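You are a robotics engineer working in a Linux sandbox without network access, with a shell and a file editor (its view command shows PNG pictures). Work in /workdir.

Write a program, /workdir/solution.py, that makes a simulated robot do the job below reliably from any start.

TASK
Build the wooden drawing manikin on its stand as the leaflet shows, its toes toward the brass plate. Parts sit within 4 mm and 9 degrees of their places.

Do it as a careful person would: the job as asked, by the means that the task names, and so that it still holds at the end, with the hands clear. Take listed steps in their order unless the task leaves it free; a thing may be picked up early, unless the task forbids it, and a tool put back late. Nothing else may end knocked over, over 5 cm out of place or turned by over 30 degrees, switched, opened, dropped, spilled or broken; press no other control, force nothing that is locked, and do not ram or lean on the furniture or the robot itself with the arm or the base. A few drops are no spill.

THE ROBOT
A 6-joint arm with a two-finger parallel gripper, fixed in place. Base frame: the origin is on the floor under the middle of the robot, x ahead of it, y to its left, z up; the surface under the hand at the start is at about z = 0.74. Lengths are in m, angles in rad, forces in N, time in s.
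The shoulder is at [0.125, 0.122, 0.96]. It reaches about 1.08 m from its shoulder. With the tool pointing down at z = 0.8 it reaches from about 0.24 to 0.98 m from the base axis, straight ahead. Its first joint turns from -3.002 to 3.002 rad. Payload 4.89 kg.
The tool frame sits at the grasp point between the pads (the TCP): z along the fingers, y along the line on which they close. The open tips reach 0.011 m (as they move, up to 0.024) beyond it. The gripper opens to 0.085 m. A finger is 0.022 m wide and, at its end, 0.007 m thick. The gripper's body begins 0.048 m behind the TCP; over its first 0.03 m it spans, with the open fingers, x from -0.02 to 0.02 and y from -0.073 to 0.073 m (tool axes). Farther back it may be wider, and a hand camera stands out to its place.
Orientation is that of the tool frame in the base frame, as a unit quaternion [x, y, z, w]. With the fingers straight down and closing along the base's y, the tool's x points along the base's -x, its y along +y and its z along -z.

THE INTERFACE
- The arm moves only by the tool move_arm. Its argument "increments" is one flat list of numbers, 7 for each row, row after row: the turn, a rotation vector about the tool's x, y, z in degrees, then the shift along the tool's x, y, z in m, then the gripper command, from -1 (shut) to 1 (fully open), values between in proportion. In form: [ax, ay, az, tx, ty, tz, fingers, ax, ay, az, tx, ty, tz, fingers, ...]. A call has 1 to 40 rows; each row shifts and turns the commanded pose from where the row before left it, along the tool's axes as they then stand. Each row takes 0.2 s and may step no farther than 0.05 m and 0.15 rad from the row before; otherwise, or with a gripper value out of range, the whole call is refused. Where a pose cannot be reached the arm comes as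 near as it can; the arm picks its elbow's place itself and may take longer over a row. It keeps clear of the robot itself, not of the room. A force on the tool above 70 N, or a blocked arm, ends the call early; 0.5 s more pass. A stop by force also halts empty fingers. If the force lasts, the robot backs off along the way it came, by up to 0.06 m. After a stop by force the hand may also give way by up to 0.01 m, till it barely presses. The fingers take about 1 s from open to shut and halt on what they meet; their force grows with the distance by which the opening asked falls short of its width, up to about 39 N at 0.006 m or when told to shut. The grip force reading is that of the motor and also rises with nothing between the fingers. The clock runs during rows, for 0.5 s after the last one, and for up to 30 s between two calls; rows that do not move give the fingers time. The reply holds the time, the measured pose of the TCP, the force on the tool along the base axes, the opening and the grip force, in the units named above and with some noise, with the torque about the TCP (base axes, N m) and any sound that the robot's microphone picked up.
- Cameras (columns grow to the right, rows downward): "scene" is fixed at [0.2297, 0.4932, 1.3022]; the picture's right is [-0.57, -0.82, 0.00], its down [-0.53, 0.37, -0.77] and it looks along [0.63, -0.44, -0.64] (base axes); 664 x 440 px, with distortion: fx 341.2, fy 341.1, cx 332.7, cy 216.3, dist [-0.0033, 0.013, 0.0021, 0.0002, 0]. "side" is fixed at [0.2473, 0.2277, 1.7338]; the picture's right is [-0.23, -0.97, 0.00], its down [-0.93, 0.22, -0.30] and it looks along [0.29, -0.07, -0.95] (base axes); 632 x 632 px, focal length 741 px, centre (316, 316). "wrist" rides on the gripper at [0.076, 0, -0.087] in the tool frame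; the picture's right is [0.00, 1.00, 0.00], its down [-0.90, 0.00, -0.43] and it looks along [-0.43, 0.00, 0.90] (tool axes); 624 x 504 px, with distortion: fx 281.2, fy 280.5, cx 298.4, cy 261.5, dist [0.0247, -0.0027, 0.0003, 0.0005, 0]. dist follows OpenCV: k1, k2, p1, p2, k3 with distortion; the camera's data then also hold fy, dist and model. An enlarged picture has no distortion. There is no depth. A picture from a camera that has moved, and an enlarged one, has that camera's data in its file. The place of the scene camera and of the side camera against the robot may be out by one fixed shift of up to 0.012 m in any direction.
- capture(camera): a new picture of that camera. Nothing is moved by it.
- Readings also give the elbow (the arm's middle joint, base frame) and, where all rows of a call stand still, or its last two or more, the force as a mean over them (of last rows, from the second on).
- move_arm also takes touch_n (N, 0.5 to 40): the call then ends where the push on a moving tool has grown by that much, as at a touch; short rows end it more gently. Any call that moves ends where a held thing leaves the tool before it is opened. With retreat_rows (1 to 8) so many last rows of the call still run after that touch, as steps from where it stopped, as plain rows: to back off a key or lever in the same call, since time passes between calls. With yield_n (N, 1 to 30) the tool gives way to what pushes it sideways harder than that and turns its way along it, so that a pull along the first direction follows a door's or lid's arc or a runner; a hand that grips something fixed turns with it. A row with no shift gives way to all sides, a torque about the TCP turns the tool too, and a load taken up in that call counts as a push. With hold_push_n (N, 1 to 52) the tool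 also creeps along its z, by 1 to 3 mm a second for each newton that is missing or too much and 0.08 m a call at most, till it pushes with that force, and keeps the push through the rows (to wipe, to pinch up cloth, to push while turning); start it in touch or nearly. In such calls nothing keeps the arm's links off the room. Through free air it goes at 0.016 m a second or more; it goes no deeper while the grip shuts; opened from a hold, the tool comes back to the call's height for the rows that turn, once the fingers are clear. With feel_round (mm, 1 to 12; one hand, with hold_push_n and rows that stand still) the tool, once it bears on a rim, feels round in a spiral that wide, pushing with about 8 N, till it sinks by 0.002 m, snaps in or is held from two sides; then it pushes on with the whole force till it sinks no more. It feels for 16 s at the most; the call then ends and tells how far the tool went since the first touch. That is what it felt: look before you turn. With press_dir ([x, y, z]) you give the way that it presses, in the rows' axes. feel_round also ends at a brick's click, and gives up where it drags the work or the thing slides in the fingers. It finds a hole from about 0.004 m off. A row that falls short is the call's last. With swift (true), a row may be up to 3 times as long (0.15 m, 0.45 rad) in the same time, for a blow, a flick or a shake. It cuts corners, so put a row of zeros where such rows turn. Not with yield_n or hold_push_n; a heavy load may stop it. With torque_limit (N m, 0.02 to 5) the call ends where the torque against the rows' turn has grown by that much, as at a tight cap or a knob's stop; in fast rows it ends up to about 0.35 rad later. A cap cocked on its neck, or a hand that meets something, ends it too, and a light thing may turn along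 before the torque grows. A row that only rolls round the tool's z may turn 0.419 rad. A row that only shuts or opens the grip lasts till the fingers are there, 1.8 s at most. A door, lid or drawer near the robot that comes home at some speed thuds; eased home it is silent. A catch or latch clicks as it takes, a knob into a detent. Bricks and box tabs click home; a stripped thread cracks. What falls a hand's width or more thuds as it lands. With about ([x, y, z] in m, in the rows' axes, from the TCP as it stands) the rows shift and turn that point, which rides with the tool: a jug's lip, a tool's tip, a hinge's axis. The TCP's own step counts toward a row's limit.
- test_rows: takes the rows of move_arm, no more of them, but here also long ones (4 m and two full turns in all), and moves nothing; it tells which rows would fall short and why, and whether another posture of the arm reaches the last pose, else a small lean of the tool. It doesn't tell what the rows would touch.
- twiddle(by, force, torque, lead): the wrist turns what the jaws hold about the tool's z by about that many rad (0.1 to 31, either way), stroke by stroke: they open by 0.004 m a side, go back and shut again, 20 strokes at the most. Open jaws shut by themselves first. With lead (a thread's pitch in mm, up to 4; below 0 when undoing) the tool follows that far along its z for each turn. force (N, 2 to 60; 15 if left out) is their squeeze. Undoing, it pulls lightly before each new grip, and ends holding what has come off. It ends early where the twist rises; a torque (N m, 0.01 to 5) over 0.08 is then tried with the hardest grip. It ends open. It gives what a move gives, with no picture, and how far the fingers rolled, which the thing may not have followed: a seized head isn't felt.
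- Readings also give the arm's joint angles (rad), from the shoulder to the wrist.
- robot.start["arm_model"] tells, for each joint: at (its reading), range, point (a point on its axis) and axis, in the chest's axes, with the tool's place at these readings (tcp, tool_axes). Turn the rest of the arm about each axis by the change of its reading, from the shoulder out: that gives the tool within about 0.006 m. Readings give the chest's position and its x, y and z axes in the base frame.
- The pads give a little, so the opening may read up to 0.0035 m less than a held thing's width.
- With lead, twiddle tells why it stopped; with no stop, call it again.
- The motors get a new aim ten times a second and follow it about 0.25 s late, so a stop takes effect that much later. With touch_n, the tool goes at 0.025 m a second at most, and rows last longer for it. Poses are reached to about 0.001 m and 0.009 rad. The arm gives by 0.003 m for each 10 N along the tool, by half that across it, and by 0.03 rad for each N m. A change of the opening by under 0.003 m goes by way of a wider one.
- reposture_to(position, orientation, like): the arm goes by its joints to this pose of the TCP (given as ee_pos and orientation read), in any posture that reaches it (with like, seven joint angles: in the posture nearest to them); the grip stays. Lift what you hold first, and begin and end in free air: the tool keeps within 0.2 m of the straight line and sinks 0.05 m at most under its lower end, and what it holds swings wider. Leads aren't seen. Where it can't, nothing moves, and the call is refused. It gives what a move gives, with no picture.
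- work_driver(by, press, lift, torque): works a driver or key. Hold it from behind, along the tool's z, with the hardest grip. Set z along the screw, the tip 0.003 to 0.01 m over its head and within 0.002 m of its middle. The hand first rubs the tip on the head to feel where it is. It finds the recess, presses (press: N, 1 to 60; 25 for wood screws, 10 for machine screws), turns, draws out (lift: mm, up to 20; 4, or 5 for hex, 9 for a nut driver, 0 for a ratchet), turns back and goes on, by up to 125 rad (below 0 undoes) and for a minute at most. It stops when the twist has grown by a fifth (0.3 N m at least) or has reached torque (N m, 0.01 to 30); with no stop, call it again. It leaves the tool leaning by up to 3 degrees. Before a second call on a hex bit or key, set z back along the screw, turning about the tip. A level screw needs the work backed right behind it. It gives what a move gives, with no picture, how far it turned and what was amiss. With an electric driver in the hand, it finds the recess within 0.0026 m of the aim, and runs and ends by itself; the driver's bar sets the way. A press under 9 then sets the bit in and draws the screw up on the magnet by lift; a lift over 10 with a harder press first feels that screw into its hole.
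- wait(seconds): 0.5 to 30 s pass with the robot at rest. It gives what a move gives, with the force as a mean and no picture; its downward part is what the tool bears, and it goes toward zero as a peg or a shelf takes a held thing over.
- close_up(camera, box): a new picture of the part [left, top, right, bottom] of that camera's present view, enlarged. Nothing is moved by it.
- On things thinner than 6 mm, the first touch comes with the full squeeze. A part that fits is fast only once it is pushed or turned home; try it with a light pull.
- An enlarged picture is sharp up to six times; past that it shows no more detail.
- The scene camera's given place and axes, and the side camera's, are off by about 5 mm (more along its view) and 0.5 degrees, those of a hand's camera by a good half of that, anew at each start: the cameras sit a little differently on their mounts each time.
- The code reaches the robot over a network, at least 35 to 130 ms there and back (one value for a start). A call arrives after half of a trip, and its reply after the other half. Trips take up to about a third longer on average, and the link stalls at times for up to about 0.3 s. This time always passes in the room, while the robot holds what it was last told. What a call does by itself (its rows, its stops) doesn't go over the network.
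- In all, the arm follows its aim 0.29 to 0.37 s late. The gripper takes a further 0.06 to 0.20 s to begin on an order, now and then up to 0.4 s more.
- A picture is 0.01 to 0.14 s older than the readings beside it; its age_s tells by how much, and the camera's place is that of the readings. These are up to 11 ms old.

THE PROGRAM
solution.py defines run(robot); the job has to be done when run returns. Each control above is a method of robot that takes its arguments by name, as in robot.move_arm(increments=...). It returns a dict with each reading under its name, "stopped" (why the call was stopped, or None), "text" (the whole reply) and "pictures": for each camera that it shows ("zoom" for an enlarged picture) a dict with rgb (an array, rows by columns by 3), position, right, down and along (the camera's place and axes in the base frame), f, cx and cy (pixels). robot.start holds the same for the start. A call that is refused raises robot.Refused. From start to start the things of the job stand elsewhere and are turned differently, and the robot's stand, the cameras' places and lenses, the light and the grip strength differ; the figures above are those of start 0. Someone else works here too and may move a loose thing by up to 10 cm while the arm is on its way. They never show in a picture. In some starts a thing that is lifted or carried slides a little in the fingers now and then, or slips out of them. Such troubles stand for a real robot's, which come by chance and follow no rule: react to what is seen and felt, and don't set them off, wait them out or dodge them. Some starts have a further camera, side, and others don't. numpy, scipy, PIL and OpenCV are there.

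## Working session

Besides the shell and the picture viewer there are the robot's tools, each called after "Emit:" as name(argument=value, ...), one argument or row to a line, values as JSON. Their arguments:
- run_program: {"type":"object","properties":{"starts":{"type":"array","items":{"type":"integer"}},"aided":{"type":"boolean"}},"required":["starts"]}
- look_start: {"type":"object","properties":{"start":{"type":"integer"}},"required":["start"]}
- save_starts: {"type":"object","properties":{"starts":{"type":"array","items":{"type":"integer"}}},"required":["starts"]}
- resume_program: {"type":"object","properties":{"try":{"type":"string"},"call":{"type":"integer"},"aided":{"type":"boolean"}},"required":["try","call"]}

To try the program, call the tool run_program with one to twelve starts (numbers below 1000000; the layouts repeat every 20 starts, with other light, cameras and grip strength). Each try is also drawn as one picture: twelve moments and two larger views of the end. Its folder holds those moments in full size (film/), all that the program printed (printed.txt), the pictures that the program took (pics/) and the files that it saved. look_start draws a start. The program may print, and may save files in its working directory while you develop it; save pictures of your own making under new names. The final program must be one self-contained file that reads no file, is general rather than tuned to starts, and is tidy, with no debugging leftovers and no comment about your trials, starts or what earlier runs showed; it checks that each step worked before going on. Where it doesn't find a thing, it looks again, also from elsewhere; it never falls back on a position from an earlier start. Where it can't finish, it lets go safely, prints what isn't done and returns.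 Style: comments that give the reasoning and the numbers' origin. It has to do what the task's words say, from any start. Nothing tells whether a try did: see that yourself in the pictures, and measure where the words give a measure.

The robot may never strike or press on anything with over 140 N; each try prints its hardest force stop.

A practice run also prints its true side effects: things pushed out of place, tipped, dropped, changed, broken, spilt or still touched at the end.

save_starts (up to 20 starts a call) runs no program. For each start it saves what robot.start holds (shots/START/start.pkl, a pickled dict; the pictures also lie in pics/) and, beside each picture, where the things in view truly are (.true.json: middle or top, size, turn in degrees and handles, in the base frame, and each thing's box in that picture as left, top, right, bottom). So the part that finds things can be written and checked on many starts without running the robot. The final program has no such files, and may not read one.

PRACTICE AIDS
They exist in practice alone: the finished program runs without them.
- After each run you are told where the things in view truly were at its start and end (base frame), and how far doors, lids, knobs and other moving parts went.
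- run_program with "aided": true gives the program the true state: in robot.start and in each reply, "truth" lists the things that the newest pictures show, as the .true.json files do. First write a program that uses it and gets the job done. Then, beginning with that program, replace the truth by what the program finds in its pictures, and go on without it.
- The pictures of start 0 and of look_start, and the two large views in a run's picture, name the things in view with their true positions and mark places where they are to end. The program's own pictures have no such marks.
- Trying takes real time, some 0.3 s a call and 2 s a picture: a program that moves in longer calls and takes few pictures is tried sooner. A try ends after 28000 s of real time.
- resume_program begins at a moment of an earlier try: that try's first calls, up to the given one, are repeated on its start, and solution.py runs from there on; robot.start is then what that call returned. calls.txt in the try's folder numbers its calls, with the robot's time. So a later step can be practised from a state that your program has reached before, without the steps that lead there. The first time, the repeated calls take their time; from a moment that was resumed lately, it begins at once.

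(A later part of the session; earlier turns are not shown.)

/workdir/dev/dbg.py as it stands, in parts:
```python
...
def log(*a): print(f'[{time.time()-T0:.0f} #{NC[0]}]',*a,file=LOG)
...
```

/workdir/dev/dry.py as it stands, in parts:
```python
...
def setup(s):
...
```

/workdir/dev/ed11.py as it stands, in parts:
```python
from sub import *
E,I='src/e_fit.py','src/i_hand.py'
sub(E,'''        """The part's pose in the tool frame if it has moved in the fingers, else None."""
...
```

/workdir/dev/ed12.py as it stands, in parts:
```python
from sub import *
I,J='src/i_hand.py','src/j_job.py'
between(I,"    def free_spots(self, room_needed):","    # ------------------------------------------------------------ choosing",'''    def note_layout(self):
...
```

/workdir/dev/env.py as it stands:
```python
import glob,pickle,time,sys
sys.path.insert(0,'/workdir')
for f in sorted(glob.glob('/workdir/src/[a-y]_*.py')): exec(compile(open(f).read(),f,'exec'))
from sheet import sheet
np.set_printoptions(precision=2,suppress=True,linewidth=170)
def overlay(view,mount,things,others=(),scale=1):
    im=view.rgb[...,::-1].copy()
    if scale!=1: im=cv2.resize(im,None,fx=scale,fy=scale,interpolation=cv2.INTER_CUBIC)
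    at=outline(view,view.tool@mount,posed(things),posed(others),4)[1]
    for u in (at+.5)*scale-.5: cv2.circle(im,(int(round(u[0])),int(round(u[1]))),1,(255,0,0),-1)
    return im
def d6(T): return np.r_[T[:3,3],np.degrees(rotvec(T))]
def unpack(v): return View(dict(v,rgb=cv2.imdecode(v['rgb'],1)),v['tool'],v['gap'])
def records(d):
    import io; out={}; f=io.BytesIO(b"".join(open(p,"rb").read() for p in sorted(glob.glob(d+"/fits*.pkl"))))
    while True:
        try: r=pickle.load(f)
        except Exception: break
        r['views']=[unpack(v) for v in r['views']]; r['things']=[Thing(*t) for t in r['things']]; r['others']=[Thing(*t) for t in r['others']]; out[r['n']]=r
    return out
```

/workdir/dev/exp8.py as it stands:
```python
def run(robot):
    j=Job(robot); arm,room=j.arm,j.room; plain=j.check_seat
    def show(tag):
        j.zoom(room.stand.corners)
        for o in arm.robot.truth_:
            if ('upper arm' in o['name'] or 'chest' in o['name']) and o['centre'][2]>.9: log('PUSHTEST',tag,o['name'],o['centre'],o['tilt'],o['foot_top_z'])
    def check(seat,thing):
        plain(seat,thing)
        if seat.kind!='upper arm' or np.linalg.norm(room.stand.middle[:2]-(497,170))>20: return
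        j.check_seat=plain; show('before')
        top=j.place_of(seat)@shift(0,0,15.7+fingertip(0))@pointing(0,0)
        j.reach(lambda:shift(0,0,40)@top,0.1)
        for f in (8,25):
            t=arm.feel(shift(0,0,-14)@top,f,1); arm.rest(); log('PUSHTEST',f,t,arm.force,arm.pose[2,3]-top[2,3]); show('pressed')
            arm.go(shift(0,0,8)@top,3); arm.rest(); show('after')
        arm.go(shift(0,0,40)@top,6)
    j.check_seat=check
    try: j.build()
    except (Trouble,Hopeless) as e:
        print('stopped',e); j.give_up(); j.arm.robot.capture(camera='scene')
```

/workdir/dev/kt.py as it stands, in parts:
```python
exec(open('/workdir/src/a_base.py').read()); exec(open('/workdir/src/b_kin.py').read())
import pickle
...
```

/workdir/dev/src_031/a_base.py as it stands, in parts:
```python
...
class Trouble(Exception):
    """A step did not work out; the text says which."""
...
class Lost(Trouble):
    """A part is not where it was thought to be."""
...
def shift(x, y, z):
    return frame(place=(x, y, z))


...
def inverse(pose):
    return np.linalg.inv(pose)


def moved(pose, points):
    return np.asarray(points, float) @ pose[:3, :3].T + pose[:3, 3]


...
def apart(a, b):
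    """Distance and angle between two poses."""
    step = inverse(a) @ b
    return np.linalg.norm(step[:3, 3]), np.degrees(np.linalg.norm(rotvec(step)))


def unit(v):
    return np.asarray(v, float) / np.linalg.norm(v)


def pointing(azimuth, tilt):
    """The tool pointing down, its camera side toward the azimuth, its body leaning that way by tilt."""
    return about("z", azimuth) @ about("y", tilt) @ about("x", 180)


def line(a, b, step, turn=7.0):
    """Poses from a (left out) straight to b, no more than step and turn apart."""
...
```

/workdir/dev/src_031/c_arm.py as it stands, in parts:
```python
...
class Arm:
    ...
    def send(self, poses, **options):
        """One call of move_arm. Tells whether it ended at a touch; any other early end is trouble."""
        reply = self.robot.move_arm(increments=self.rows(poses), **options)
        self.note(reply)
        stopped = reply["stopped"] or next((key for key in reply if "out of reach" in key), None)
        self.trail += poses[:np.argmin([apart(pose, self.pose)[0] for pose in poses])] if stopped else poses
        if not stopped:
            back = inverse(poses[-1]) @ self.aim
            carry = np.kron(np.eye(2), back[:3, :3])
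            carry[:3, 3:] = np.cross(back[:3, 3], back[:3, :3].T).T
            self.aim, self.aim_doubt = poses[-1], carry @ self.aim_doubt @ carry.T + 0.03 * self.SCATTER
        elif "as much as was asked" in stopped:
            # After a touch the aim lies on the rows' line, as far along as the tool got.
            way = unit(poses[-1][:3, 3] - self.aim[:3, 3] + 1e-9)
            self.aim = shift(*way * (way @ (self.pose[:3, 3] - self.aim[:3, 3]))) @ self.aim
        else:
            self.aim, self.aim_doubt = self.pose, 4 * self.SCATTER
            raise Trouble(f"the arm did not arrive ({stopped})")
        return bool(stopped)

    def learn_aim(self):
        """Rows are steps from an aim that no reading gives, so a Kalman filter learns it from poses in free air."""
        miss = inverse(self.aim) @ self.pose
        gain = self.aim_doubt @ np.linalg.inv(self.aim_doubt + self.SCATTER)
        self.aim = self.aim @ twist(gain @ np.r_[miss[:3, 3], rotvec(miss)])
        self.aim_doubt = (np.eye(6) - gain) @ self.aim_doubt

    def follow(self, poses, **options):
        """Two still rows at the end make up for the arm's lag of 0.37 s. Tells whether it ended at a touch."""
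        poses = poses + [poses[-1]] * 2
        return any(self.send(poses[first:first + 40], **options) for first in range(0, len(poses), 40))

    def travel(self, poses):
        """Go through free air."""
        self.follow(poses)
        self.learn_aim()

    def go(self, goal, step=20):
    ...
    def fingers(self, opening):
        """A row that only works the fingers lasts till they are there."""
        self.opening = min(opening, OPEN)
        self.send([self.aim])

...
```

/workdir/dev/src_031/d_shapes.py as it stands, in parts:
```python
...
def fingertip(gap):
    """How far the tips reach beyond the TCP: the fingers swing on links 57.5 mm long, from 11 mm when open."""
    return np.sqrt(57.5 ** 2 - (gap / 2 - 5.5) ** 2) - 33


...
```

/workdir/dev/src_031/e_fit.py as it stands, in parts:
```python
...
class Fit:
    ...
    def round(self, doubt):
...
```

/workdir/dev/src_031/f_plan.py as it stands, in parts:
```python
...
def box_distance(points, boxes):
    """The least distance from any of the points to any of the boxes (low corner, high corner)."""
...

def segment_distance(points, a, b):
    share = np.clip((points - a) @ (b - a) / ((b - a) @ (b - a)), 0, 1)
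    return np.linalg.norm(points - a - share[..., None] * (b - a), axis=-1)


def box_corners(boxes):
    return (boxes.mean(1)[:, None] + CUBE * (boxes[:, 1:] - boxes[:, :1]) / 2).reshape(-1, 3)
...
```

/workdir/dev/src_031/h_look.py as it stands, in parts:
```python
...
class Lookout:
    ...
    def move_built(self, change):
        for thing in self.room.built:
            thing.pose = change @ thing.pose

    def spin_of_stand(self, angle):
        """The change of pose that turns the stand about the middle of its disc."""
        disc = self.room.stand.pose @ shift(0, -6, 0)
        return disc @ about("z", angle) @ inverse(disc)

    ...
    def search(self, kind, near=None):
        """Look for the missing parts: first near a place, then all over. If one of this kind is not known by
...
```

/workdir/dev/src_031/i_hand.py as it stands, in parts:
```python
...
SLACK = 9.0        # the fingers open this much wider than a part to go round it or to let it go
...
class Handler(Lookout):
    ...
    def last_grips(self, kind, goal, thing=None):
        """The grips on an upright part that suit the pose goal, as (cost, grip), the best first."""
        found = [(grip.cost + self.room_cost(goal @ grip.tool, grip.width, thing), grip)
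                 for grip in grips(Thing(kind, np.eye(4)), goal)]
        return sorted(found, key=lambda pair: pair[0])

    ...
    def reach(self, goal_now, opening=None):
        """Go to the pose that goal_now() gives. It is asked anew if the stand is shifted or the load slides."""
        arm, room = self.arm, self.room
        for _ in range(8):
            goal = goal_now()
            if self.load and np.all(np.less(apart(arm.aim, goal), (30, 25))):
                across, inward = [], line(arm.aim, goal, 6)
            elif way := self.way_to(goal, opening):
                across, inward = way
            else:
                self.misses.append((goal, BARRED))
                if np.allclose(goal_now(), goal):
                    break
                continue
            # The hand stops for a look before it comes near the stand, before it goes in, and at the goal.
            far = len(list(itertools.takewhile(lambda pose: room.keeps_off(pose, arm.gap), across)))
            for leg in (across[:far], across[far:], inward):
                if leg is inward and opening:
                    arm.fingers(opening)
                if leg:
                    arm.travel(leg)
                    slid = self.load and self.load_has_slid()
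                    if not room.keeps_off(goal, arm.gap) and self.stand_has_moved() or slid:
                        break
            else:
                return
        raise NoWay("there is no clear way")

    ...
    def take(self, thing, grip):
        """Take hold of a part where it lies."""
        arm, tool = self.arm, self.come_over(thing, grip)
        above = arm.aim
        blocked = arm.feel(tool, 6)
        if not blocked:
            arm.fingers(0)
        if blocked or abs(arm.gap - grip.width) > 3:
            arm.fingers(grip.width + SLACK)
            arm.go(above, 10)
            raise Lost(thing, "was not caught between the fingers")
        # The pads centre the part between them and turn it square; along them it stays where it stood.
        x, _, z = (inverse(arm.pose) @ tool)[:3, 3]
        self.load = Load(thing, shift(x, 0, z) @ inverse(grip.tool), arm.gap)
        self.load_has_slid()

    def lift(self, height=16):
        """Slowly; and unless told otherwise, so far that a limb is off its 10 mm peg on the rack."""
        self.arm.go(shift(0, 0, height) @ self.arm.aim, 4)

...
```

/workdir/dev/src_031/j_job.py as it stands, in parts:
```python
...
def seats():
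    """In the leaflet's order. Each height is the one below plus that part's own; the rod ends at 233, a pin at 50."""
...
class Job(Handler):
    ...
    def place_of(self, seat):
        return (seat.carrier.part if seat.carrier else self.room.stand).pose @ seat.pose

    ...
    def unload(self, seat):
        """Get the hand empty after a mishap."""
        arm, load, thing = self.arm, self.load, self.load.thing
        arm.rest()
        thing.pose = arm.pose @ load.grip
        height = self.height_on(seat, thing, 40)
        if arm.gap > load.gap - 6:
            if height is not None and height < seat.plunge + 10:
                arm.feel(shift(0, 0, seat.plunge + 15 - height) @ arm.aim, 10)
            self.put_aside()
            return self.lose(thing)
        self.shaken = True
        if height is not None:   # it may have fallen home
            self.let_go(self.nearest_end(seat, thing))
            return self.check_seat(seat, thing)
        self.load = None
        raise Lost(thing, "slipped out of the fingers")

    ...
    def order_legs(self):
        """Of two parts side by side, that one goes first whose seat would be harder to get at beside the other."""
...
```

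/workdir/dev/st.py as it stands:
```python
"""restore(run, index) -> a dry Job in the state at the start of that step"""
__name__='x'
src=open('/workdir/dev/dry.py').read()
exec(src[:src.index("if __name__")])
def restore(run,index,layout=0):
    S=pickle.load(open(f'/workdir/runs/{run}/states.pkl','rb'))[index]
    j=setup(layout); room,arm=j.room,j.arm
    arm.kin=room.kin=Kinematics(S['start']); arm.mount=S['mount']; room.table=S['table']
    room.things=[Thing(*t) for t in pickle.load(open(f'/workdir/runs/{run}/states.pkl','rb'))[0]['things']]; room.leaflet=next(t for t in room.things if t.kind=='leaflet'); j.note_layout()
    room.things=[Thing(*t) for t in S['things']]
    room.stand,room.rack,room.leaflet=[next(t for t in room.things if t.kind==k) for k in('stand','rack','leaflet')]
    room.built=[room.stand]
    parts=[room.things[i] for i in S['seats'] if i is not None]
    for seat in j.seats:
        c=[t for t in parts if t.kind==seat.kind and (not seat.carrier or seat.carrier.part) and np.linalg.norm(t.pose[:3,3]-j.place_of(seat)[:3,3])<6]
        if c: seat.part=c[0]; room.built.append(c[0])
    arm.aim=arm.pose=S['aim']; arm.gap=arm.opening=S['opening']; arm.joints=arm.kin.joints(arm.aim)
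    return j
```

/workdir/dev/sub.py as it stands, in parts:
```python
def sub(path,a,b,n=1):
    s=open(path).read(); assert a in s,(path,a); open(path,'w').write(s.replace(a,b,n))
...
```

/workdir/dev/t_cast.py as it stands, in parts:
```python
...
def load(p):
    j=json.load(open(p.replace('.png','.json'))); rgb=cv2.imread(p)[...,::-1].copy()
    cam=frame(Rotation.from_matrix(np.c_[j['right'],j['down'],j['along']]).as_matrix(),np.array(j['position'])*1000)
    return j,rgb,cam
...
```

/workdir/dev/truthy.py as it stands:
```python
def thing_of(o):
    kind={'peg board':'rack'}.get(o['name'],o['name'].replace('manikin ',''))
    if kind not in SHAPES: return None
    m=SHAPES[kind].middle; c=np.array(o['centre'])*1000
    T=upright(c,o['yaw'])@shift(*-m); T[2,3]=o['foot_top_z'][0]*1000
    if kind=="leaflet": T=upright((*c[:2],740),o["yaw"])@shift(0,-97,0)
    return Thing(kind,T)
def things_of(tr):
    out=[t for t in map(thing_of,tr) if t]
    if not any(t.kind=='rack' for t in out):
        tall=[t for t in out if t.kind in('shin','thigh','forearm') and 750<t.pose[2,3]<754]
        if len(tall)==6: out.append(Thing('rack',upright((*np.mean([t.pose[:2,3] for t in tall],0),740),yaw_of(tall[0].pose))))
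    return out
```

```bash
cd /workdir; cat > dev/legs1.py <<'E'
exec(open('/workdir/dev/st.py').read())
for s in map(int,sys.argv[1:]):
    j=setup(s); room=j.room; j.order_legs(); out=[]
    for seat in j.seats[:6]:
        c,g=j.last_grips(seat.kind,j.place_of(seat))[0]; tool=j.place_of(seat)@g.tool
        rod=moved(inverse(tool)@room.stand.pose,[(0,0,z) for z in range(20,234,2)]); tip=fingertip(g.width)
        d=box_distance(rod,np.array([[(-11,-g.width/2,tip-38),(11,g.width/2,tip)]]))
        out.append(f'{seat.kind} w{g.width:.0f} c{c:.0f} d{d:.0f}')
        t=next(t for t in j.loose if t.kind==seat.kind); t.pose=j.place_of(seat); seat.part=t; room.built.append(t)
    print(s,' | '.join(out),flush=True)
E
(python3 dev/legs1.py 0 1 2 3 4 5 6 7 8 9 > /tmp/l1.txt 2>&1 & python3 dev/legs1.py 10 11 12 13 14 15 16 17 18 19 > /tmp/l2.txt 2>&1; wait); cat /tmp/l1.txt /tmp/l2.txt; grep -h " take " runs/02[5-9]*/log.txt runs/031*/log.txt | grep "foot" | grep -v "w 46.7" | cut -d' ' -f3-
```

```text
0 foot w17 c134 d0 | foot w47 c31 d0 | shin w20 c39 d0 | shin w20 c39 d0 | thigh w25 c26 d0 | thigh w25 c29 d0
1 foot w47 c31 d0 | foot w47 c31 d0 | shin w20 c39 d0 | shin w20 c39 d0 | thigh w25 c26 d0 | thigh w25 c29 d0
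2 foot w47 c34 d0 | foot w47 c31 d0 | shin w20 c41 d0 | shin w20 c39 d0 | thigh w25 c26 d0 | thigh w25 c29 d0
3 foot w47 c39 d0 | foot w47 c31 d0 | shin w20 c46 d0 | shin w20 c39 d0 | thigh w25 c27 d0 | thigh w25 c29 d0
4 foot w47 c55 d0 | foot w47 c38 d0 | shin w20 c60 d0 | shin w20 c47 d0 | thigh w25 c40 d0 | thigh w25 c29 d0
5 foot w47 c96 d3 | foot w47 c31 d0 | shin w20 c39 d0 | shin w20 c39 d0 | thigh w25 c26 d0 | thigh w25 c29 d0
6 foot w17 c134 d0 | foot w47 c31 d0 | shin w20 c39 d0 | shin w20 c39 d0 | thigh w25 c26 d0 | thigh w25 c29 d0
7 foot w47 c37 d0 | foot w47 c31 d0 | shin w20 c45 d0 | shin w20 c39 d0 | thigh w25 c27 d0 | thigh w25 c29 d0
8 foot w47 c37 d0 | foot w47 c31 d0 | shin w20 c46 d0 | shin w20 c39 d0 | thigh w25 c27 d0 | thigh w25 c29 d0
9 foot w17 c141 d0 | foot w47 c36 d0 | shin w20 c88 d0 | shin w20 c44 d0 | thigh w25 c63 d0 | thigh w25 c29 d0
10 foot w47 c34 d0 | foot w47 c31 d0 | shin w20 c42 d0 | shin w20 c39 d0 | thigh w25 c27 d0 | thigh w25 c29 d0
11 foot w47 c34 d0 | foot w47 c31 d0 | shin w20 c42 d0 | shin w20 c39 d0 | thigh w25 c26 d0 | thigh w25 c29 d0
12 foot w47 c46 d2 | foot w47 c31 d0 | shin w20 c63 d0 | shin w20 c39 d0 | thigh w25 c27 d0 | thigh w25 c29 d0
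13 foot w47 c31 d0 | foot w47 c31 d0 | shin w20 c39 d0 | shin w20 c39 d0 | thigh w25 c26 d0 | thigh w25 c29 d0
14 foot w47 c31 d0 | foot w47 c31 d0 | shin w20 c39 d0 | shin w20 c39 d0 | thigh w25 c26 d0 | thigh w25 c29 d0
15 foot w47 c31 d0 | foot w47 c31 d0 | shin w20 c39 d0 | shin w20 c39 d0 | thigh w25 c26 d0 | thigh w25 c29 d0
16 foot w47 c55 d3 | foot w47 c31 d0 | shin w20 c39 d0 | shin w20 c39 d0 | thigh w25 c26 d0 | thigh w25 c29 d0
17 foot w47 c83 d3 | foot w47 c31 d0 | shin w20 c39 d0 | shin w20 c39 d0 | thigh w25 c26 d0 | thigh w25 c29 d0
18 foot w47 c31 d0 | foot w47 c31 d0 | shin w20 c39 d0 | shin w20 c39 d0 | thigh w25 c26 d0 | thigh w25 c29 d0
19 foot w47 c59 d2 | foot w47 c31 d0 | shin w20 c39 d0 | shin w20 c39 d0 | thigh w25 c26 d0 | thigh w25 c29 d0
take foot [408. 299. 750.] lean 0 cost 89 w 17 pitch 50 com [15. -9. 27.]
take foot [674.   2. 750.] lean 0 cost 82 w 17 pitch 45 com [14. -9. 28.]
take foot [ 576. -342.  750.] lean 0 cost 82 w 17 pitch 45 com [14. -9. 28.]
take foot [ 663. -296.  750.] lean 0 cost 82 w 17 pitch 45 com [14. -9. 28.]
take foot [ 686. -249.  750.] lean 0 cost 82 w 17 pitch 45 com [14. -9. 28.]
take foot [ 611. -304.  750.] lean 0 cost 82 w 17 pitch 45 com [14. -9. 28.]
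take foot [ 539. -307.  750.] lean 0 cost 82 w 17 pitch 45 com [14. -9. 28.]
take foot [ 539. -307.  750.] lean 0 cost 82 w 17 pitch 45 com [14. -9. 28.]
TROUBLE in take : the foot was not caught between the fingers
TROUBLE in take : the foot was not caught between the fingers
TROUBLE in take : the foot was not caught between the fingers
TROUBLE in take : the foot is not where it was
take foot [ 451. -377.  750.] lean 0 cost 82 w 17 pitch 45 com [14. -9. 28.]
take foot [ 355. -236.  750.] lean 0 cost 82 w 17 pitch 45 com [14. -9. 28.]
take foot [408. 299. 750.] lean 0 cost 89 w 17 pitch 50 com [15. -9. 27.]
take foot [324.  52. 749.] lean 0 cost 82 w 17 pitch 45 com [14.  9. 28.]
take foot [ 474. -177.  750.] lean 0 cost 65 w 17 pitch 30 com [13.  9. 29.]
TROUBLE in take : the foot is not where it was
take foot [323.  52. 750.] lean 0 cost 82 w 17 pitch 45 com [14.  9. 28.]
TROUBLE in take : the foot was not caught between the fingers
```

```bash
cd /workdir; PYTHONPATH=dev python3 - <<'E'
from sub import *
sub('src/c_arm.py','''            way = unit(poses[-1][:3, 3] - self.aim[:3, 3] + 1e-9)
            self.aim = shift(*way * (way @ (self.pose[:3, 3] - self.aim[:3, 3]))) @ self.aim
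''','''            here = self.pose[:3, 3]
            rows = [(a, b) for a, b in zip([self.aim] + poses, poses) if apart(a, b)[0] > 1e-6]
            a, b = min(rows, key=lambda row: segment_distance(here, row[0][:3, 3], row[1][:3, 3]),
                       default=(self.aim, self.aim))
            way = unit((b - a)[:3, 3] + 1e-9)
            self.aim = shift(*way * (way @ (here - a[:3, 3]))) @ a
''')
sub('src/c_arm.py','''    def travel(self, poses):
        """Go through free air."""
        self.follow(poses)
        self.learn_aim()
''','''    def travel(self, poses, **options):
        """Go through free air."""
        if self.follow(poses, **options):
            raise Trouble("the hand has met something")
        self.learn_aim()
''')
seg='''def segment_distance(points, a, b):
    share = np.clip((points - a) @ (b - a) / ((b - a) @ (b - a)), 0, 1)
    return np.linalg.norm(points - a - share[..., None] * (b - a), axis=-1)


'''
sub('src/f_plan.py',seg,'')
sub('src/a_base.py','def pointing(',seg+'def pointing(')
sub('src/i_hand.py','''                    arm.travel(leg)
''','''                    # Fingers that lose a part on a long way down beside the rod would shut on that and ram it.
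                    by_feel = self.load and leg is inward and arm.aim[2, 3] - goal[2, 3] > 45
                    arm.travel(leg, **{"touch_n": 15} if by_feel else {})
''')
sub('src/i_hand.py','''            arm.fingers(0)
            self.lift(3)
            arm.follow(line(arm.aim, self.spin_of_stand(angle) @ arm.aim, 2, 2))
            self.lift(-3)
            self.move_built(self.spin_of_stand(angle))
            arm.fingers(4 + 2 * SLACK)
''','''            try:
                arm.fingers(0)
                self.lift(3)
                arm.follow(line(arm.aim, self.spin_of_stand(angle) @ arm.aim, 2, 2))
                self.lift(-3)
                self.move_built(self.spin_of_stand(angle))
            finally:
                arm.fingers(4 + 2 * SLACK)
''')
sub('src/j_job.py','''        self.load = None
        raise Lost(thing, "slipped''','''        arm.fingers(load.gap + SLACK)   # they may have shut on the rod instead
        self.load = None
        raise Lost(thing, "slipped''')
E
python3 - <<'E'
import glob,re,numpy as np
np.set_printoptions(precision=2,suppress=True)
V={}
for f in sorted(glob.glob('/workdir/runs/0[23]*/log.txt')):
    for l in open(f):
        m=re.search(r'VERDICT ([a-z ]+) \[(.*)\]',l)
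        if m: V.setdefault(m[1],[]).append(list(map(float,m[2].split())))
for k,v in V.items():
    v=np.array(v); v=v[np.linalg.norm(v,axis=1)<8]; print(k,len(v),'mean',v.mean(0),'std',v.std(0),'|x|',abs(v[:,0]).mean().round(2))
E
ls runs/031_start262 | grep -v "^ov_" | tr '\n' ' '
```

```text
foot 50 mean [-0.01  0.02  0.  ] std [0.42 0.4  0.  ] |x| 0.31
shin 50 mean [-0.03  0.01  0.  ] std [0.34 0.38 0.  ] |x| 0.26
thigh 50 mean [-0.    0.02  0.  ] std [0.46 0.47 0.  ] |x| 0.34
pelvis 25 mean [-0.08 -0.08  0.  ] std [0.43 0.45 0.  ] |x| 0.32
waist ball 25 mean [-0.02 -0.01  0.  ] std [0.45 0.4  0.  ] |x| 0.34
chest 25 mean [ 0.01  0.   -0.6 ] std [0.48 0.48 0.  ] |x| 0.37
head 25 mean [ 0.    0.04 -1.1 ] std [0.33 0.45 0.  ] |x| 0.24
upper arm 50 mean [ 0.05  0.13 -1.38] std [0.77 0.7  0.14] |x| 0.65
forearm 50 mean [ 0.04  0.13 -3.1 ] std [2.49 1.07 0.  ] |x| 2.46
calls.txt film.png fits1.pkl fits2.pkl log.txt printed.txt solution.py states.pkl 
```

```bash
cd /workdir; python3 - <<'E'
import glob,re,numpy as np
np.set_printoptions(precision=2,suppress=True,linewidth=170)
def vec(s): return np.array(list(map(float,s.split())))
E={}; rows=[]
for f in sorted(glob.glob('/workdir/runs/02[4-9]*/log.txt')+glob.glob('/workdir/runs/031*/log.txt')):
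    yaw=None; pend=None; fa=[]; arms=None
    for l in open(f):
        m=re.search(r'measure_stand stand .* T \[(.*?)\]',l)
        if m: pend=vec(m[1])
        m=re.search(r'\] stand \[(.*?)\] (\S+) table',l)
        if m:
            yaw=float(m[2]); c,s=np.cos(np.radians(yaw)),np.sin(np.radians(yaw)); R=np.array([[c,s],[-s,c]])
            if pend is not None: E.setdefault('stand',[]).append(R@pend[:2])
        m=re.search(r'follow_play (chest|upper arm) .* T \[(.*?)\]',l)
        if m: E.setdefault(m[1],[]).append(R@vec(m[2])[:2])
        m=re.search(r'VERDICT forearm \[(.*)\]',l)
        if m: fa.append(vec(m[1]))
        m=re.search(r'arms chest \[(.*?)\] (\S+)',l)
        if m: arms=(vec(m[1]),float(m[2])); E.setdefault('chest seen',[]).append(vec(m[1]))
    if len(fa)==2:
        th=(fa[1][1]-fa[0][1])/2+96*np.radians(round(yaw)-yaw)
        print(f[14:26],'yaw',yaw,'half diff by truth, my stand yaw %.1f'%th,'common %.1f'%((fa[0][1]+fa[1][1])/2),'camera %.1f'%(96*np.radians(arms[1])))
for k,v in E.items():
    v=np.array(v); v=v[np.linalg.norm(v,axis=1)<4]; print(k,len(v),v.mean(0),v.std(0))
E
```

```text
025_start229 yaw 150.3 half diff by truth, my stand yaw -0.3 common -0.4 camera -1.2
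025_start236 yaw 32.4 half diff by truth, my stand yaw 0.1 common 0.2 camera 0.5
026_start223 yaw -42.6 half diff by truth, my stand yaw -1.1 common 0.8 camera 0.8
026_start226 yaw 51.1 half diff by truth, my stand yaw 0.0 common 0.0 camera -0.2
026_start234 yaw 8.9 half diff by truth, my stand yaw 0.5 common 0.7 camera -1.0
026_start237 yaw -142.6 half diff by truth, my stand yaw 0.8 common -0.6 camera 2.3
027_start244 yaw 9.6 half diff by truth, my stand yaw 0.6 common -1.0 camera -0.3
027_start246 yaw 50.4 half diff by truth, my stand yaw -1.5 common 0.4 camera -0.0
027_start249 yaw -154.6 half diff by truth, my stand yaw -0.4 common 0.0 camera 0.7
027_start259 yaw 50.5 half diff by truth, my stand yaw -0.0 common -0.3 camera -0.2
029_start241 yaw -127.4 half diff by truth, my stand yaw 2.0 common 1.4 camera 1.3
029_start243 yaw -43.4 half diff by truth, my stand yaw 2.9 common 0.0 camera 0.7
029_start245 yaw 48.4 half diff by truth, my stand yaw -1.8 common 0.4 camera 0.0
029_start252 yaw -39.6 half diff by truth, my stand yaw -1.2 common 0.1 camera 0.5
029_start257 yaw -140.9 half diff by truth, my stand yaw 0.7 common 0.5 camera 0.5
031_start262 yaw 179.9 half diff by truth, my stand yaw 1.4 common 0.5 camera -2.0
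031_start270 yaw -70.7 half diff by truth, my stand yaw -1.6 common 0.3 camera 1.3
031_start271 yaw 105.9 half diff by truth, my stand yaw -0.1 common 0.2 camera 1.5
031_start273 yaw 59.0 half diff by truth, my stand yaw 0.3 common 0.2 camera -0.2
031_start275 yaw -120.5 half diff by truth, my stand yaw -0.1 common -0.2 camera 0.5
stand 128 [-0.07 -0.11] [0.33 0.3 ]
chest 263 [0.16 0.01] [0.38 0.35]
chest seen 263 [-0.05 -0.03] [0.34 0.35]
upper arm 170 [ 0.14 -0.13] [0.44 0.42]
```

```bash
cd /workdir; for d in runs/02[5-9]* runs/031*; do s=${d##*start}; l=$((s%20)); t=$(python3 -c "
import json,glob
for f in glob.glob('shots/$l/pics/*.true.json')+glob.glob('shots/$((l+200))/pics/*.true.json'):
    d=json.load(open(f)); d=d if isinstance(d,list) else d.get('things',[])
    for o in d:
        if o['name']=='manikin stand': print(o['yaw'],end=' ')
" | tr ' ' '\n' | sort -u | tr '\n' ' '); echo "$s L$l true $t mine $(grep -o '\] stand \[.*\] .* table' $d/log.txt | awk '{printf "%s ",$(NF-1)}')"; done | sort -k2,2V
```

```text
240 L0 true -88.0  mine -88.0 -88.0 -87.9 
260 L0 true -88.0  mine -88.2 
221 L1 true -128.0  mine -127.5 -127.6 -127.6 -127.4 
221 L1 true -128.0  mine -127.6 -127.7 -127.8 -127.7 -127.8 -127.8 -127.8 -127.9 -127.8 -127.8 
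241 L1 true -128.0  mine -127.6 -127.4 
262 L2 true 179.0  mine 179.4 179.3 179.9 
223 L3 true -44.0  mine -43.6 -43.8 -43.6 -43.7 -43.8 -42.6 
243 L3 true -44.0  mine -43.5 -43.4 
244 L4 true 9.0  mine 
244 L4 true 9.0  mine 9.3 9.6 
245 L5 true 49.0  mine 48.7 48.4 
226 L6 true 51.0  mine 50.8 50.6 50.7 50.9 51.0 51.1 51.3 51.1 
246 L6 true 51.0  mine 50.7 50.7 50.4 50.4 
247 L7 true -61.0  mine -60.9 -60.9 
228 L8 true -29.0  mine -29.2 -29.4 -29.7 -29.6 -29.7 -30.0 -29.7 
228 L8 true -29.0  mine -29.2 -29.9 -30.0 -29.9 -30.0 -30.2 -30.1 -30.2 
229 L9 true 150.0  mine 149.9 150.1 150.0 150.0 150.3 150.4 150.3 
249 L9 true 150.0  mine 149.8 179.5 -154.4 -154.6 
270 L10 true -71.0  mine -70.6 -70.7 
271 L11 true 107.0  mine 106.6 105.9 
252 L12 true -39.0  mine -39.4 -39.6 
273 L13 true 58.0  mine 59.1 59.0 
234 L14 true 9.0  mine 8.8 8.8 8.7 8.9 8.9 8.9 8.8 9.0 8.7 8.8 8.9 
234 L14 true 9.0  mine 9.0 9.0 9.2 9.2 9.3 9.1 9.3 
275 L15 true -121.0  mine -120.5 -120.5 
236 L16 true 32.0  mine 32.3 32.2 32.2 32.2 32.2 32.4 32.2 32.3 32.4 
237 L17 true -141.0  mine -142.3 -142.4 -142.5 -142.2 -142.2 -142.1 -142.1 -142.6 
257 L17 true -141.0  mine -140.7 -140.9 
259 L19 true 50.0  mine 50.3 50.5 grep: runs/028_start244/log.txt: No such file or directory
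```

```bash
cd /workdir; grep -v "find_turn\|identify" runs/031_start262/log.txt | grep -B9 -A8 "TROUBLE" | cut -c1-170; cat dev/exp4.py | head -40
```

```text
[256 #166] LEANING 3 -> None flat was None
[271 #172] fit31 leaning_part foot [ 0.08 -0.06  0.    0.    0.    0.01] match 0.82 worst 0.74 235 T [-0.2  0.  -0.4] of [0.82 0.4  0.43 0.37 0.46 0.34 0.39 0.4  0.39 0.3
[271 #172] LEANING 3 -> None flat was ('foot', 0)
[283 #172] ===== foot
[288 #172] take foot [758. -46. 750.] lean 0 cost 17 w 46.7 pitch 30 com [ 6.  2. 19.]
[300 #175]        fingers reach come_over gap 56.6 F [-0.6, 0.3, 0.3] z 0.8444  
[301 #176] fit33 come_over foot [-0.09  0.04 -0.03  0.    0.   -0.58] match 0.81 301 T [ 0.4 -0.4 -0.3]
[306 #179]        fingers take _ gap 0.1 F [-0.5, -0.1, 0.2] z 0.7685  
[308 #180]        fingers take _ gap 56.6 F [-0.4, -0.4, -0.2] z 0.7685  
[310 #181] TROUBLE in take : the foot was not caught between the fingers
[310 #181] FORGET foot [758. -46. 750.]
[310 #181] ===== foot
[310 #181] scan [758. -46.] 0 missing 1
[313 #184]        fingers scan _ gap 85.3 F [-0.1, 0.7, 0.2] z 1.1278  
[315 #186] fit34 scan rack [ 0.25 -0.05  0.    0.    0.   -0.17] match 1.00 worst 1.00 181 T?
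[327 #198] LEANING 3 -> None flat was None
[332 #204] LEANING 3 -> None flat was None
[341 #207] take foot [812.  37. 750.] lean 0 cost 17 w 46.7 pitch 30 com [ 6.  2. 19.]
P_DROP=0.4
def run(robot):
    j=Job(robot); arm=j.arm; rng=np.random.default_rng(int(abs(robot.start['ee_pos'][0])*1e4)); left=[None]; done=collections.Counter()
    follow=arm.follow; take=j.take
    def tk(t,g):
        if time.time()-T0>4500: raise Hopeless('time')
        left[0]=None; take(t,g); n=sum(bool(s.part) for s in j.seats)
        if not done[n] and rng.random()<(0.5 if n>=6 else 0.12): left[0]=int(rng.integers(4,24+n))
        done[n]+=1
    def fl(poses,**k):
        if j.load and left[0] is not None and not k:
            if left[0]<len(poses):
                n=left[0]; left[0]=None; poses=poses+[poses[-1]]*4
                rows=arm.rows(poses[:n+4]); o=min(j.load.gap+6,85)/85*2-1
                for i in range(n,n+2): rows[7*i+6]=o
                arm.note(arm.robot.move_arm(increments=rows[-7*40:] if n+4<=40 else rows[:7*40])); arm.aim=poses[min(n+3,39)]
                arm.rest(); p=(poses[n]@j.load.grip)[:3,3]
                log('FORCED DROP',j.load.thing.kind,np.round(p),'in stand',np.round(moved(inverse(j.room.stand.pose),p)),'gap',arm.gap)
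                if arm.gap<j.load.gap-6: raise Trouble('forced drop')
                raise Trouble('forced drop failed')
            left[0]-=len(poses)
        return follow(poses,**k)
    arm.follow=fl; j.take=tk
    try: j.build()
    except (Trouble,Hopeless) as e:
        print('stopped',e); j.give_up(); arm.robot.capture(camera='scene')
```

```bash
cd /workdir; python3 - <<'E'
s=open('dev/exp8.py').read()
s=s.replace("    j.check_seat=check\n","""    j.check_seat=check
    travel,rows=arm.travel,arm.rows; done=set()
    def tv(poses,**k):
        if k: log('BY FEEL',j.load.thing.kind,len(poses),np.round(arm.aim[:3,3]-poses[-1][:3,3]))
        kind=j.load and j.load.thing.kind
        if k and kind in('foot','shin','thigh') and kind not in done and len(done)<2 and arm.aim[2,3]-poses[-1][2,3]>90:
            done.add(kind); n=len(poses)-4; log('FORCED LOSS',kind)
            def rw(p):
                r=rows(p); arm.rows=rows; r[7*n+6]=(j.load.gap+6)/85*2-1; return r
            arm.rows=rw
        return travel(poses,**k)
    arm.travel=tv
""")
open('dev/exp10.py','w').write(s)
E
awk 'length>120' src/*.py; cat src/[a-y]_*.py dev/dbg.py dev/exp10.py > solution.py; timeout 200 python3 dev/dry.py 6 | cut -c1-300
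```

```text
6 ['half foot 0', 'foot w17 cost 82', 'foot clear 4.5 q3 2.43'] stand views 4 over hover [185, 15, 15, 55, 0, 0, 0, 0, 0, 0, 0, 0, 0, 0] move s 510 carry 194 cpu 137
```

Emit:
run_program(
  starts=[260,280,266,269],
  aided=true,
)

```text
start 260: the program ran to its end; ended at 1397 s after 790 calls; force stops 0; side effects: none; picture: runs/032_start260/film.png
truly, at the start (base frame, m): manikin stand middle [0.497, 0.17, 0.856], turned -88.0 degrees; manikin foot middle [0.431, 0.043, 0.75], turned 51.0 degrees; manikin foot middle [0.324, 0.052, 0.75], turned 55.0 degrees; manikin shin middle [0.551, 0.36, 0.786], turned -106.0 degrees; manikin shin middle [0.652, 0.456, 0.786], turned -106.0 degrees; manikin thigh middle [0.635, 0.399, 0.787], turned -106.0 degrees; manikin thigh middle [0.619, 0.341, 0.787], turned -106.0 degrees; manikin pelvis middle [0.523, -0.206, 0.754], turned -27.0 degrees; manikin waist ball middle [0.625, -0.061, 0.749], turned 112.0 degrees; manikin chest middle [0.616, 0.098, 0.773], turned -76.0 degrees; manikin head middle [0.551, -0.002, 0.76], turned 165.0 degrees; manikin upper arm middle [0.49, -0.069, 0.752], turned -86.0 degrees; manikin forearm middle [0.584, 0.476, 0.784], turned -106.0 degrees; manikin upper arm middle [0.35, -0.089, 0.752], turned -107.0 degrees; manikin forearm middle [0.568, 0.418, 0.784], turned -106.0 degrees; peg board middle [0.601, 0.408, 0.749], turned -106.0 degrees
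truly, at the end (base frame, m): manikin stand middle [0.497, 0.171, 0.856], turned -88.0 degrees; manikin foot middle [0.491, 0.187, 0.77], turned -89.0 degrees; manikin foot middle [0.492, 0.155, 0.77], turned -89.0 degrees; manikin shin middle [0.503, 0.187, 0.814], turned 157.0 degrees; manikin shin middle [0.504, 0.155, 0.814], turned -73.0 degrees; manikin thigh middle [0.503, 0.188, 0.873], turned -164.0 degrees; manikin thigh middle [0.504, 0.155, 0.873], turned -134.0 degrees; manikin pelvis middle [0.504, 0.171, 0.912], turned 92.0 degrees; manikin waist ball middle [0.504, 0.171, 0.935], turned 92.0 degrees; manikin chest middle [0.504, 0.171, 0.977], turned -88.0 degrees; manikin head middle [0.503, 0.171, 1.02], turned -155.0 degrees; manikin upper arm middle [0.506, 0.104, 0.989], turned -88.0 degrees; manikin forearm middle [0.507, 0.075, 1.022], turned -89.0 degrees; manikin upper arm middle [0.501, 0.238, 0.989], turned 92.0 degrees; manikin forearm middle [0.501, 0.267, 1.022], turned -88.0 degrees
Trying again: the hand has met something.
Trying again: the foot slipped out of the fingers.
Trying again: the arm did not arrive (stopped in row 6: the held thing left the tool; the commanded pose is now the measured one).
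Trying again: the shin slipped out of the fingers.

start 280: the program ran to its end; ended at 1595 s after 828 calls; force stops 0; side effects: none; picture: runs/032_start280/film.png
truly, at the start (base frame, m): manikin stand middle [0.497, 0.17, 0.856], turned -88.0 degrees; manikin foot middle [0.431, 0.043, 0.75], turned 51.0 degrees; manikin foot middle [0.324, 0.052, 0.75], turned 56.0 degrees; manikin shin middle [0.551, 0.36, 0.786], turned -106.0 degrees; manikin shin middle [0.651, 0.457, 0.786], turned -106.0 degrees; manikin thigh middle [0.635, 0.399, 0.787], turned -106.0 degrees; manikin thigh middle [0.618, 0.341, 0.787], turned -106.0 degrees; manikin pelvis middle [0.523, -0.206, 0.754], turned -27.0 degrees; manikin waist ball middle [0.625, -0.061, 0.749], turned 112.0 degrees; manikin chest middle [0.616, 0.099, 0.773], turned -75.0 degrees; manikin head middle [0.551, -0.002, 0.76], turned 165.0 degrees; manikin upper arm middle [0.49, -0.069, 0.752], turned -86.0 degrees; manikin forearm middle [0.584, 0.476, 0.784], turned -106.0 degrees; manikin upper arm middle [0.35, -0.089, 0.752], turned -107.0 degrees; manikin forearm middle [0.568, 0.418, 0.784], turned -106.0 degrees; peg board middle [0.601, 0.409, 0.749], turned -106.0 degrees
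truly, at the end (base frame, m): manikin stand middle [0.5, 0.171, 0.856], turned -72.0 degrees; manikin foot middle [0.49, 0.185, 0.77], turned -72.0 degrees; manikin foot middle [0.5, 0.154, 0.77], turned -73.0 degrees; manikin shin middle [0.511, 0.158, 0.814], turned -142.0 degrees; manikin shin middle [0.501, 0.188, 0.814], turned -119.0 degrees; manikin thigh middle [0.501, 0.189, 0.873], turned -157.0 degrees; manikin thigh middle [0.511, 0.157, 0.873], turned -114.0 degrees; manikin pelvis middle [0.506, 0.173, 0.912], turned -72.0 degrees; manikin waist ball middle [0.506, 0.173, 0.935], turned -72.0 degrees; manikin chest middle [0.506, 0.173, 0.977], turned -72.0 degrees; manikin head middle [0.506, 0.173, 1.02], turned -139.0 degrees; manikin upper arm middle [0.527, 0.109, 0.989], turned -72.0 degrees; manikin forearm middle [0.536, 0.081, 1.022], turned -71.0 degrees; manikin upper arm middle [0.485, 0.237, 0.989], turned 108.0 degrees; manikin forearm middle [0.476, 0.264, 1.022], turned -73.0 degrees
Trying again: the hand has met something.
Trying again: the foot slipped out of the fingers.
Trying again: the foot is not home.
Trying again: the foot is not where it was.
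Trying again: the foot offered no grip.

start 266: the program ran to its end; ended at 1511 s after 786 calls; force stops 0; side effects: none; picture: runs/032_start266/film.png
truly, at the start (base frame, m): manikin stand middle [0.476, -0.131, 0.856], turned 51.0 degrees; manikin foot middle [0.631, 0.041, 0.75], turned 109.0 degrees; manikin foot middle [0.611, -0.245, 0.75], turned 36.0 degrees; manikin shin middle [0.676, -0.123, 0.786], turned -172.0 degrees; manikin shin middle [0.805, -0.175, 0.786], turned -172.0 degrees; manikin thigh middle [0.745, -0.183, 0.787], turned -172.0 degrees; manikin thigh middle [0.686, -0.192, 0.787], turned -172.0 degrees; manikin pelvis middle [0.284, -0.304, 0.754], turned -4.0 degrees; manikin waist ball middle [0.617, -0.332, 0.749], turned 151.0 degrees; manikin chest middle [0.376, -0.498, 0.773], turned 37.0 degrees; manikin head middle [0.49, -0.308, 0.76], turned 19.0 degrees; manikin upper arm middle [0.414, -0.286, 0.752], turned -117.0 degrees; manikin forearm middle [0.794, -0.105, 0.784], turned -172.0 degrees; manikin upper arm middle [0.356, -0.373, 0.752], turned -162.0 degrees; manikin forearm middle [0.735, -0.114, 0.784], turned -172.0 degrees; leaflet middle [0.655, -0.626, 0.873], turned -134.0 degrees
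truly, at the end (base frame, m): manikin stand middle [0.475, -0.131, 0.856], turned 76.0 degrees; manikin foot middle [0.484, -0.117, 0.788], turned 76.0 degrees; manikin foot middle [0.515, -0.109, 0.77], turned 98.0 degrees; manikin shin middle [0.676, -0.123, 0.786], turned -172.0 degrees; manikin shin middle [0.805, -0.175, 0.786], turned -172.0 degrees; manikin thigh middle [0.745, -0.183, 0.787], turned -172.0 degrees; manikin thigh middle [0.686, -0.192, 0.787], turned -172.0 degrees; manikin pelvis middle [0.284, -0.304, 0.754], turned -4.0 degrees; manikin waist ball middle [0.617, -0.332, 0.749], turned 151.0 degrees; manikin chest middle [0.376, -0.498, 0.773], turned 37.0 degrees; manikin head middle [0.49, -0.308, 0.76], turned 19.0 degrees; manikin upper arm middle [0.414, -0.286, 0.752], turned -117.0 degrees; manikin forearm middle [0.794, -0.105, 0.784], turned -172.0 degrees; manikin upper arm middle [0.356, -0.373, 0.752], turned -162.0 degrees; manikin forearm middle [0.735, -0.114, 0.784], turned -172.0 degrees
Trying again: the hand has met something.
Trying again: the foot slipped out of the fingers.
Trying again: the foot is not home.
Trying again: the foot is not home.
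Trying again: the foot is not home.
Trying again: the foot is not home.
Trying again: the foot was not caught between the fingers.
Trying again: the foot is not home.
Trying again: the foot is not home.
Trying again: the foot is not home.
Trying again: the foot is not home.
Trying again: the foot is not home.
Trying again: the foot is not home.
Trying again: the foot is not home.
Trying again: the foot is not home.
Trying again: the foot is not home.
stopped trying again has not helped

start 269: the program ran to its end; ended at 1667 s after 926 calls; force stops 0; side effects: none; picture: runs/032_start269/film.png
truly, at the start (base frame, m): manikin stand middle [0.386, 0.114, 0.856], turned 150.0 degrees; manikin foot middle [0.408, 0.298, 0.75], turned 130.0 degrees; manikin foot middle [0.667, 0.429, 0.75], turned 123.0 degrees; manikin shin middle [0.64, 0.182, 0.786], turned -80.0 degrees; manikin shin middle [0.687, 0.313, 0.786], turned -80.0 degrees; manikin thigh middle [0.697, 0.254, 0.787], turned -80.0 degrees; manikin thigh middle [0.708, 0.195, 0.787], turned -80.0 degrees; manikin pelvis middle [0.625, -0.21, 0.754], turned 97.0 degrees; manikin waist ball middle [0.581, 0.057, 0.749], turned -31.0 degrees; manikin chest middle [0.504, -0.143, 0.773], turned -93.0 degrees; manikin head middle [0.587, -0.071, 0.76], turned 144.0 degrees; manikin upper arm middle [0.412, -0.038, 0.752], turned -93.0 degrees; manikin forearm middle [0.618, 0.3, 0.784], turned -80.0 degrees; manikin upper arm middle [0.432, -0.135, 0.752], turned -61.0 degrees; manikin forearm middle [0.629, 0.241, 0.784], turned -80.0 degrees; clamp bar middle [0.405, 0.765, 0.748], turned -92.0 degrees
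truly, at the end (base frame, m): manikin stand middle [0.375, 0.185, 0.856], turned 150.0 degrees; manikin foot middle [0.392, 0.182, 0.77], turned 150.0 degrees; manikin foot middle [0.364, 0.198, 0.77], turned 149.0 degrees; manikin shin middle [0.386, 0.171, 0.814], turned -2.0 degrees; manikin shin middle [0.358, 0.188, 0.814], turned -21.0 degrees; manikin thigh middle [0.358, 0.188, 0.873], turned -2.0 degrees; manikin thigh middle [0.386, 0.171, 0.873], turned -21.0 degrees; manikin pelvis middle [0.372, 0.18, 0.912], turned 150.0 degrees; manikin waist ball middle [0.372, 0.18, 0.935], turned -30.0 degrees; manikin chest middle [0.372, 0.18, 0.977], turned -30.0 degrees; manikin head middle [0.372, 0.179, 1.02], turned 138.0 degrees; manikin upper arm middle [0.314, 0.213, 0.989], turned 150.0 degrees; manikin forearm middle [0.289, 0.228, 1.022], turned -30.0 degrees; manikin upper arm middle [0.43, 0.146, 0.989], turned -30.0 degrees; manikin forearm middle [0.456, 0.131, 1.022], turned -28.0 degrees
Trying again: the arm did not arrive (out of reach, approached as far as the arm can).
Trying again: the arm did not arrive (stopped in row 23: the held thing left the tool; the commanded pose is now the measured one).
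Trying again: the forearm slipped out of the fingers.
Trying again: the arm did not arrive (stopped in row 35: the held thing left the tool; the commanded pose is now the measured one).
Trying again: the forearm slipped out of the fingers.
Trying again: the forearm is not where it was.
Trying again: the forearm offered no grip.
```

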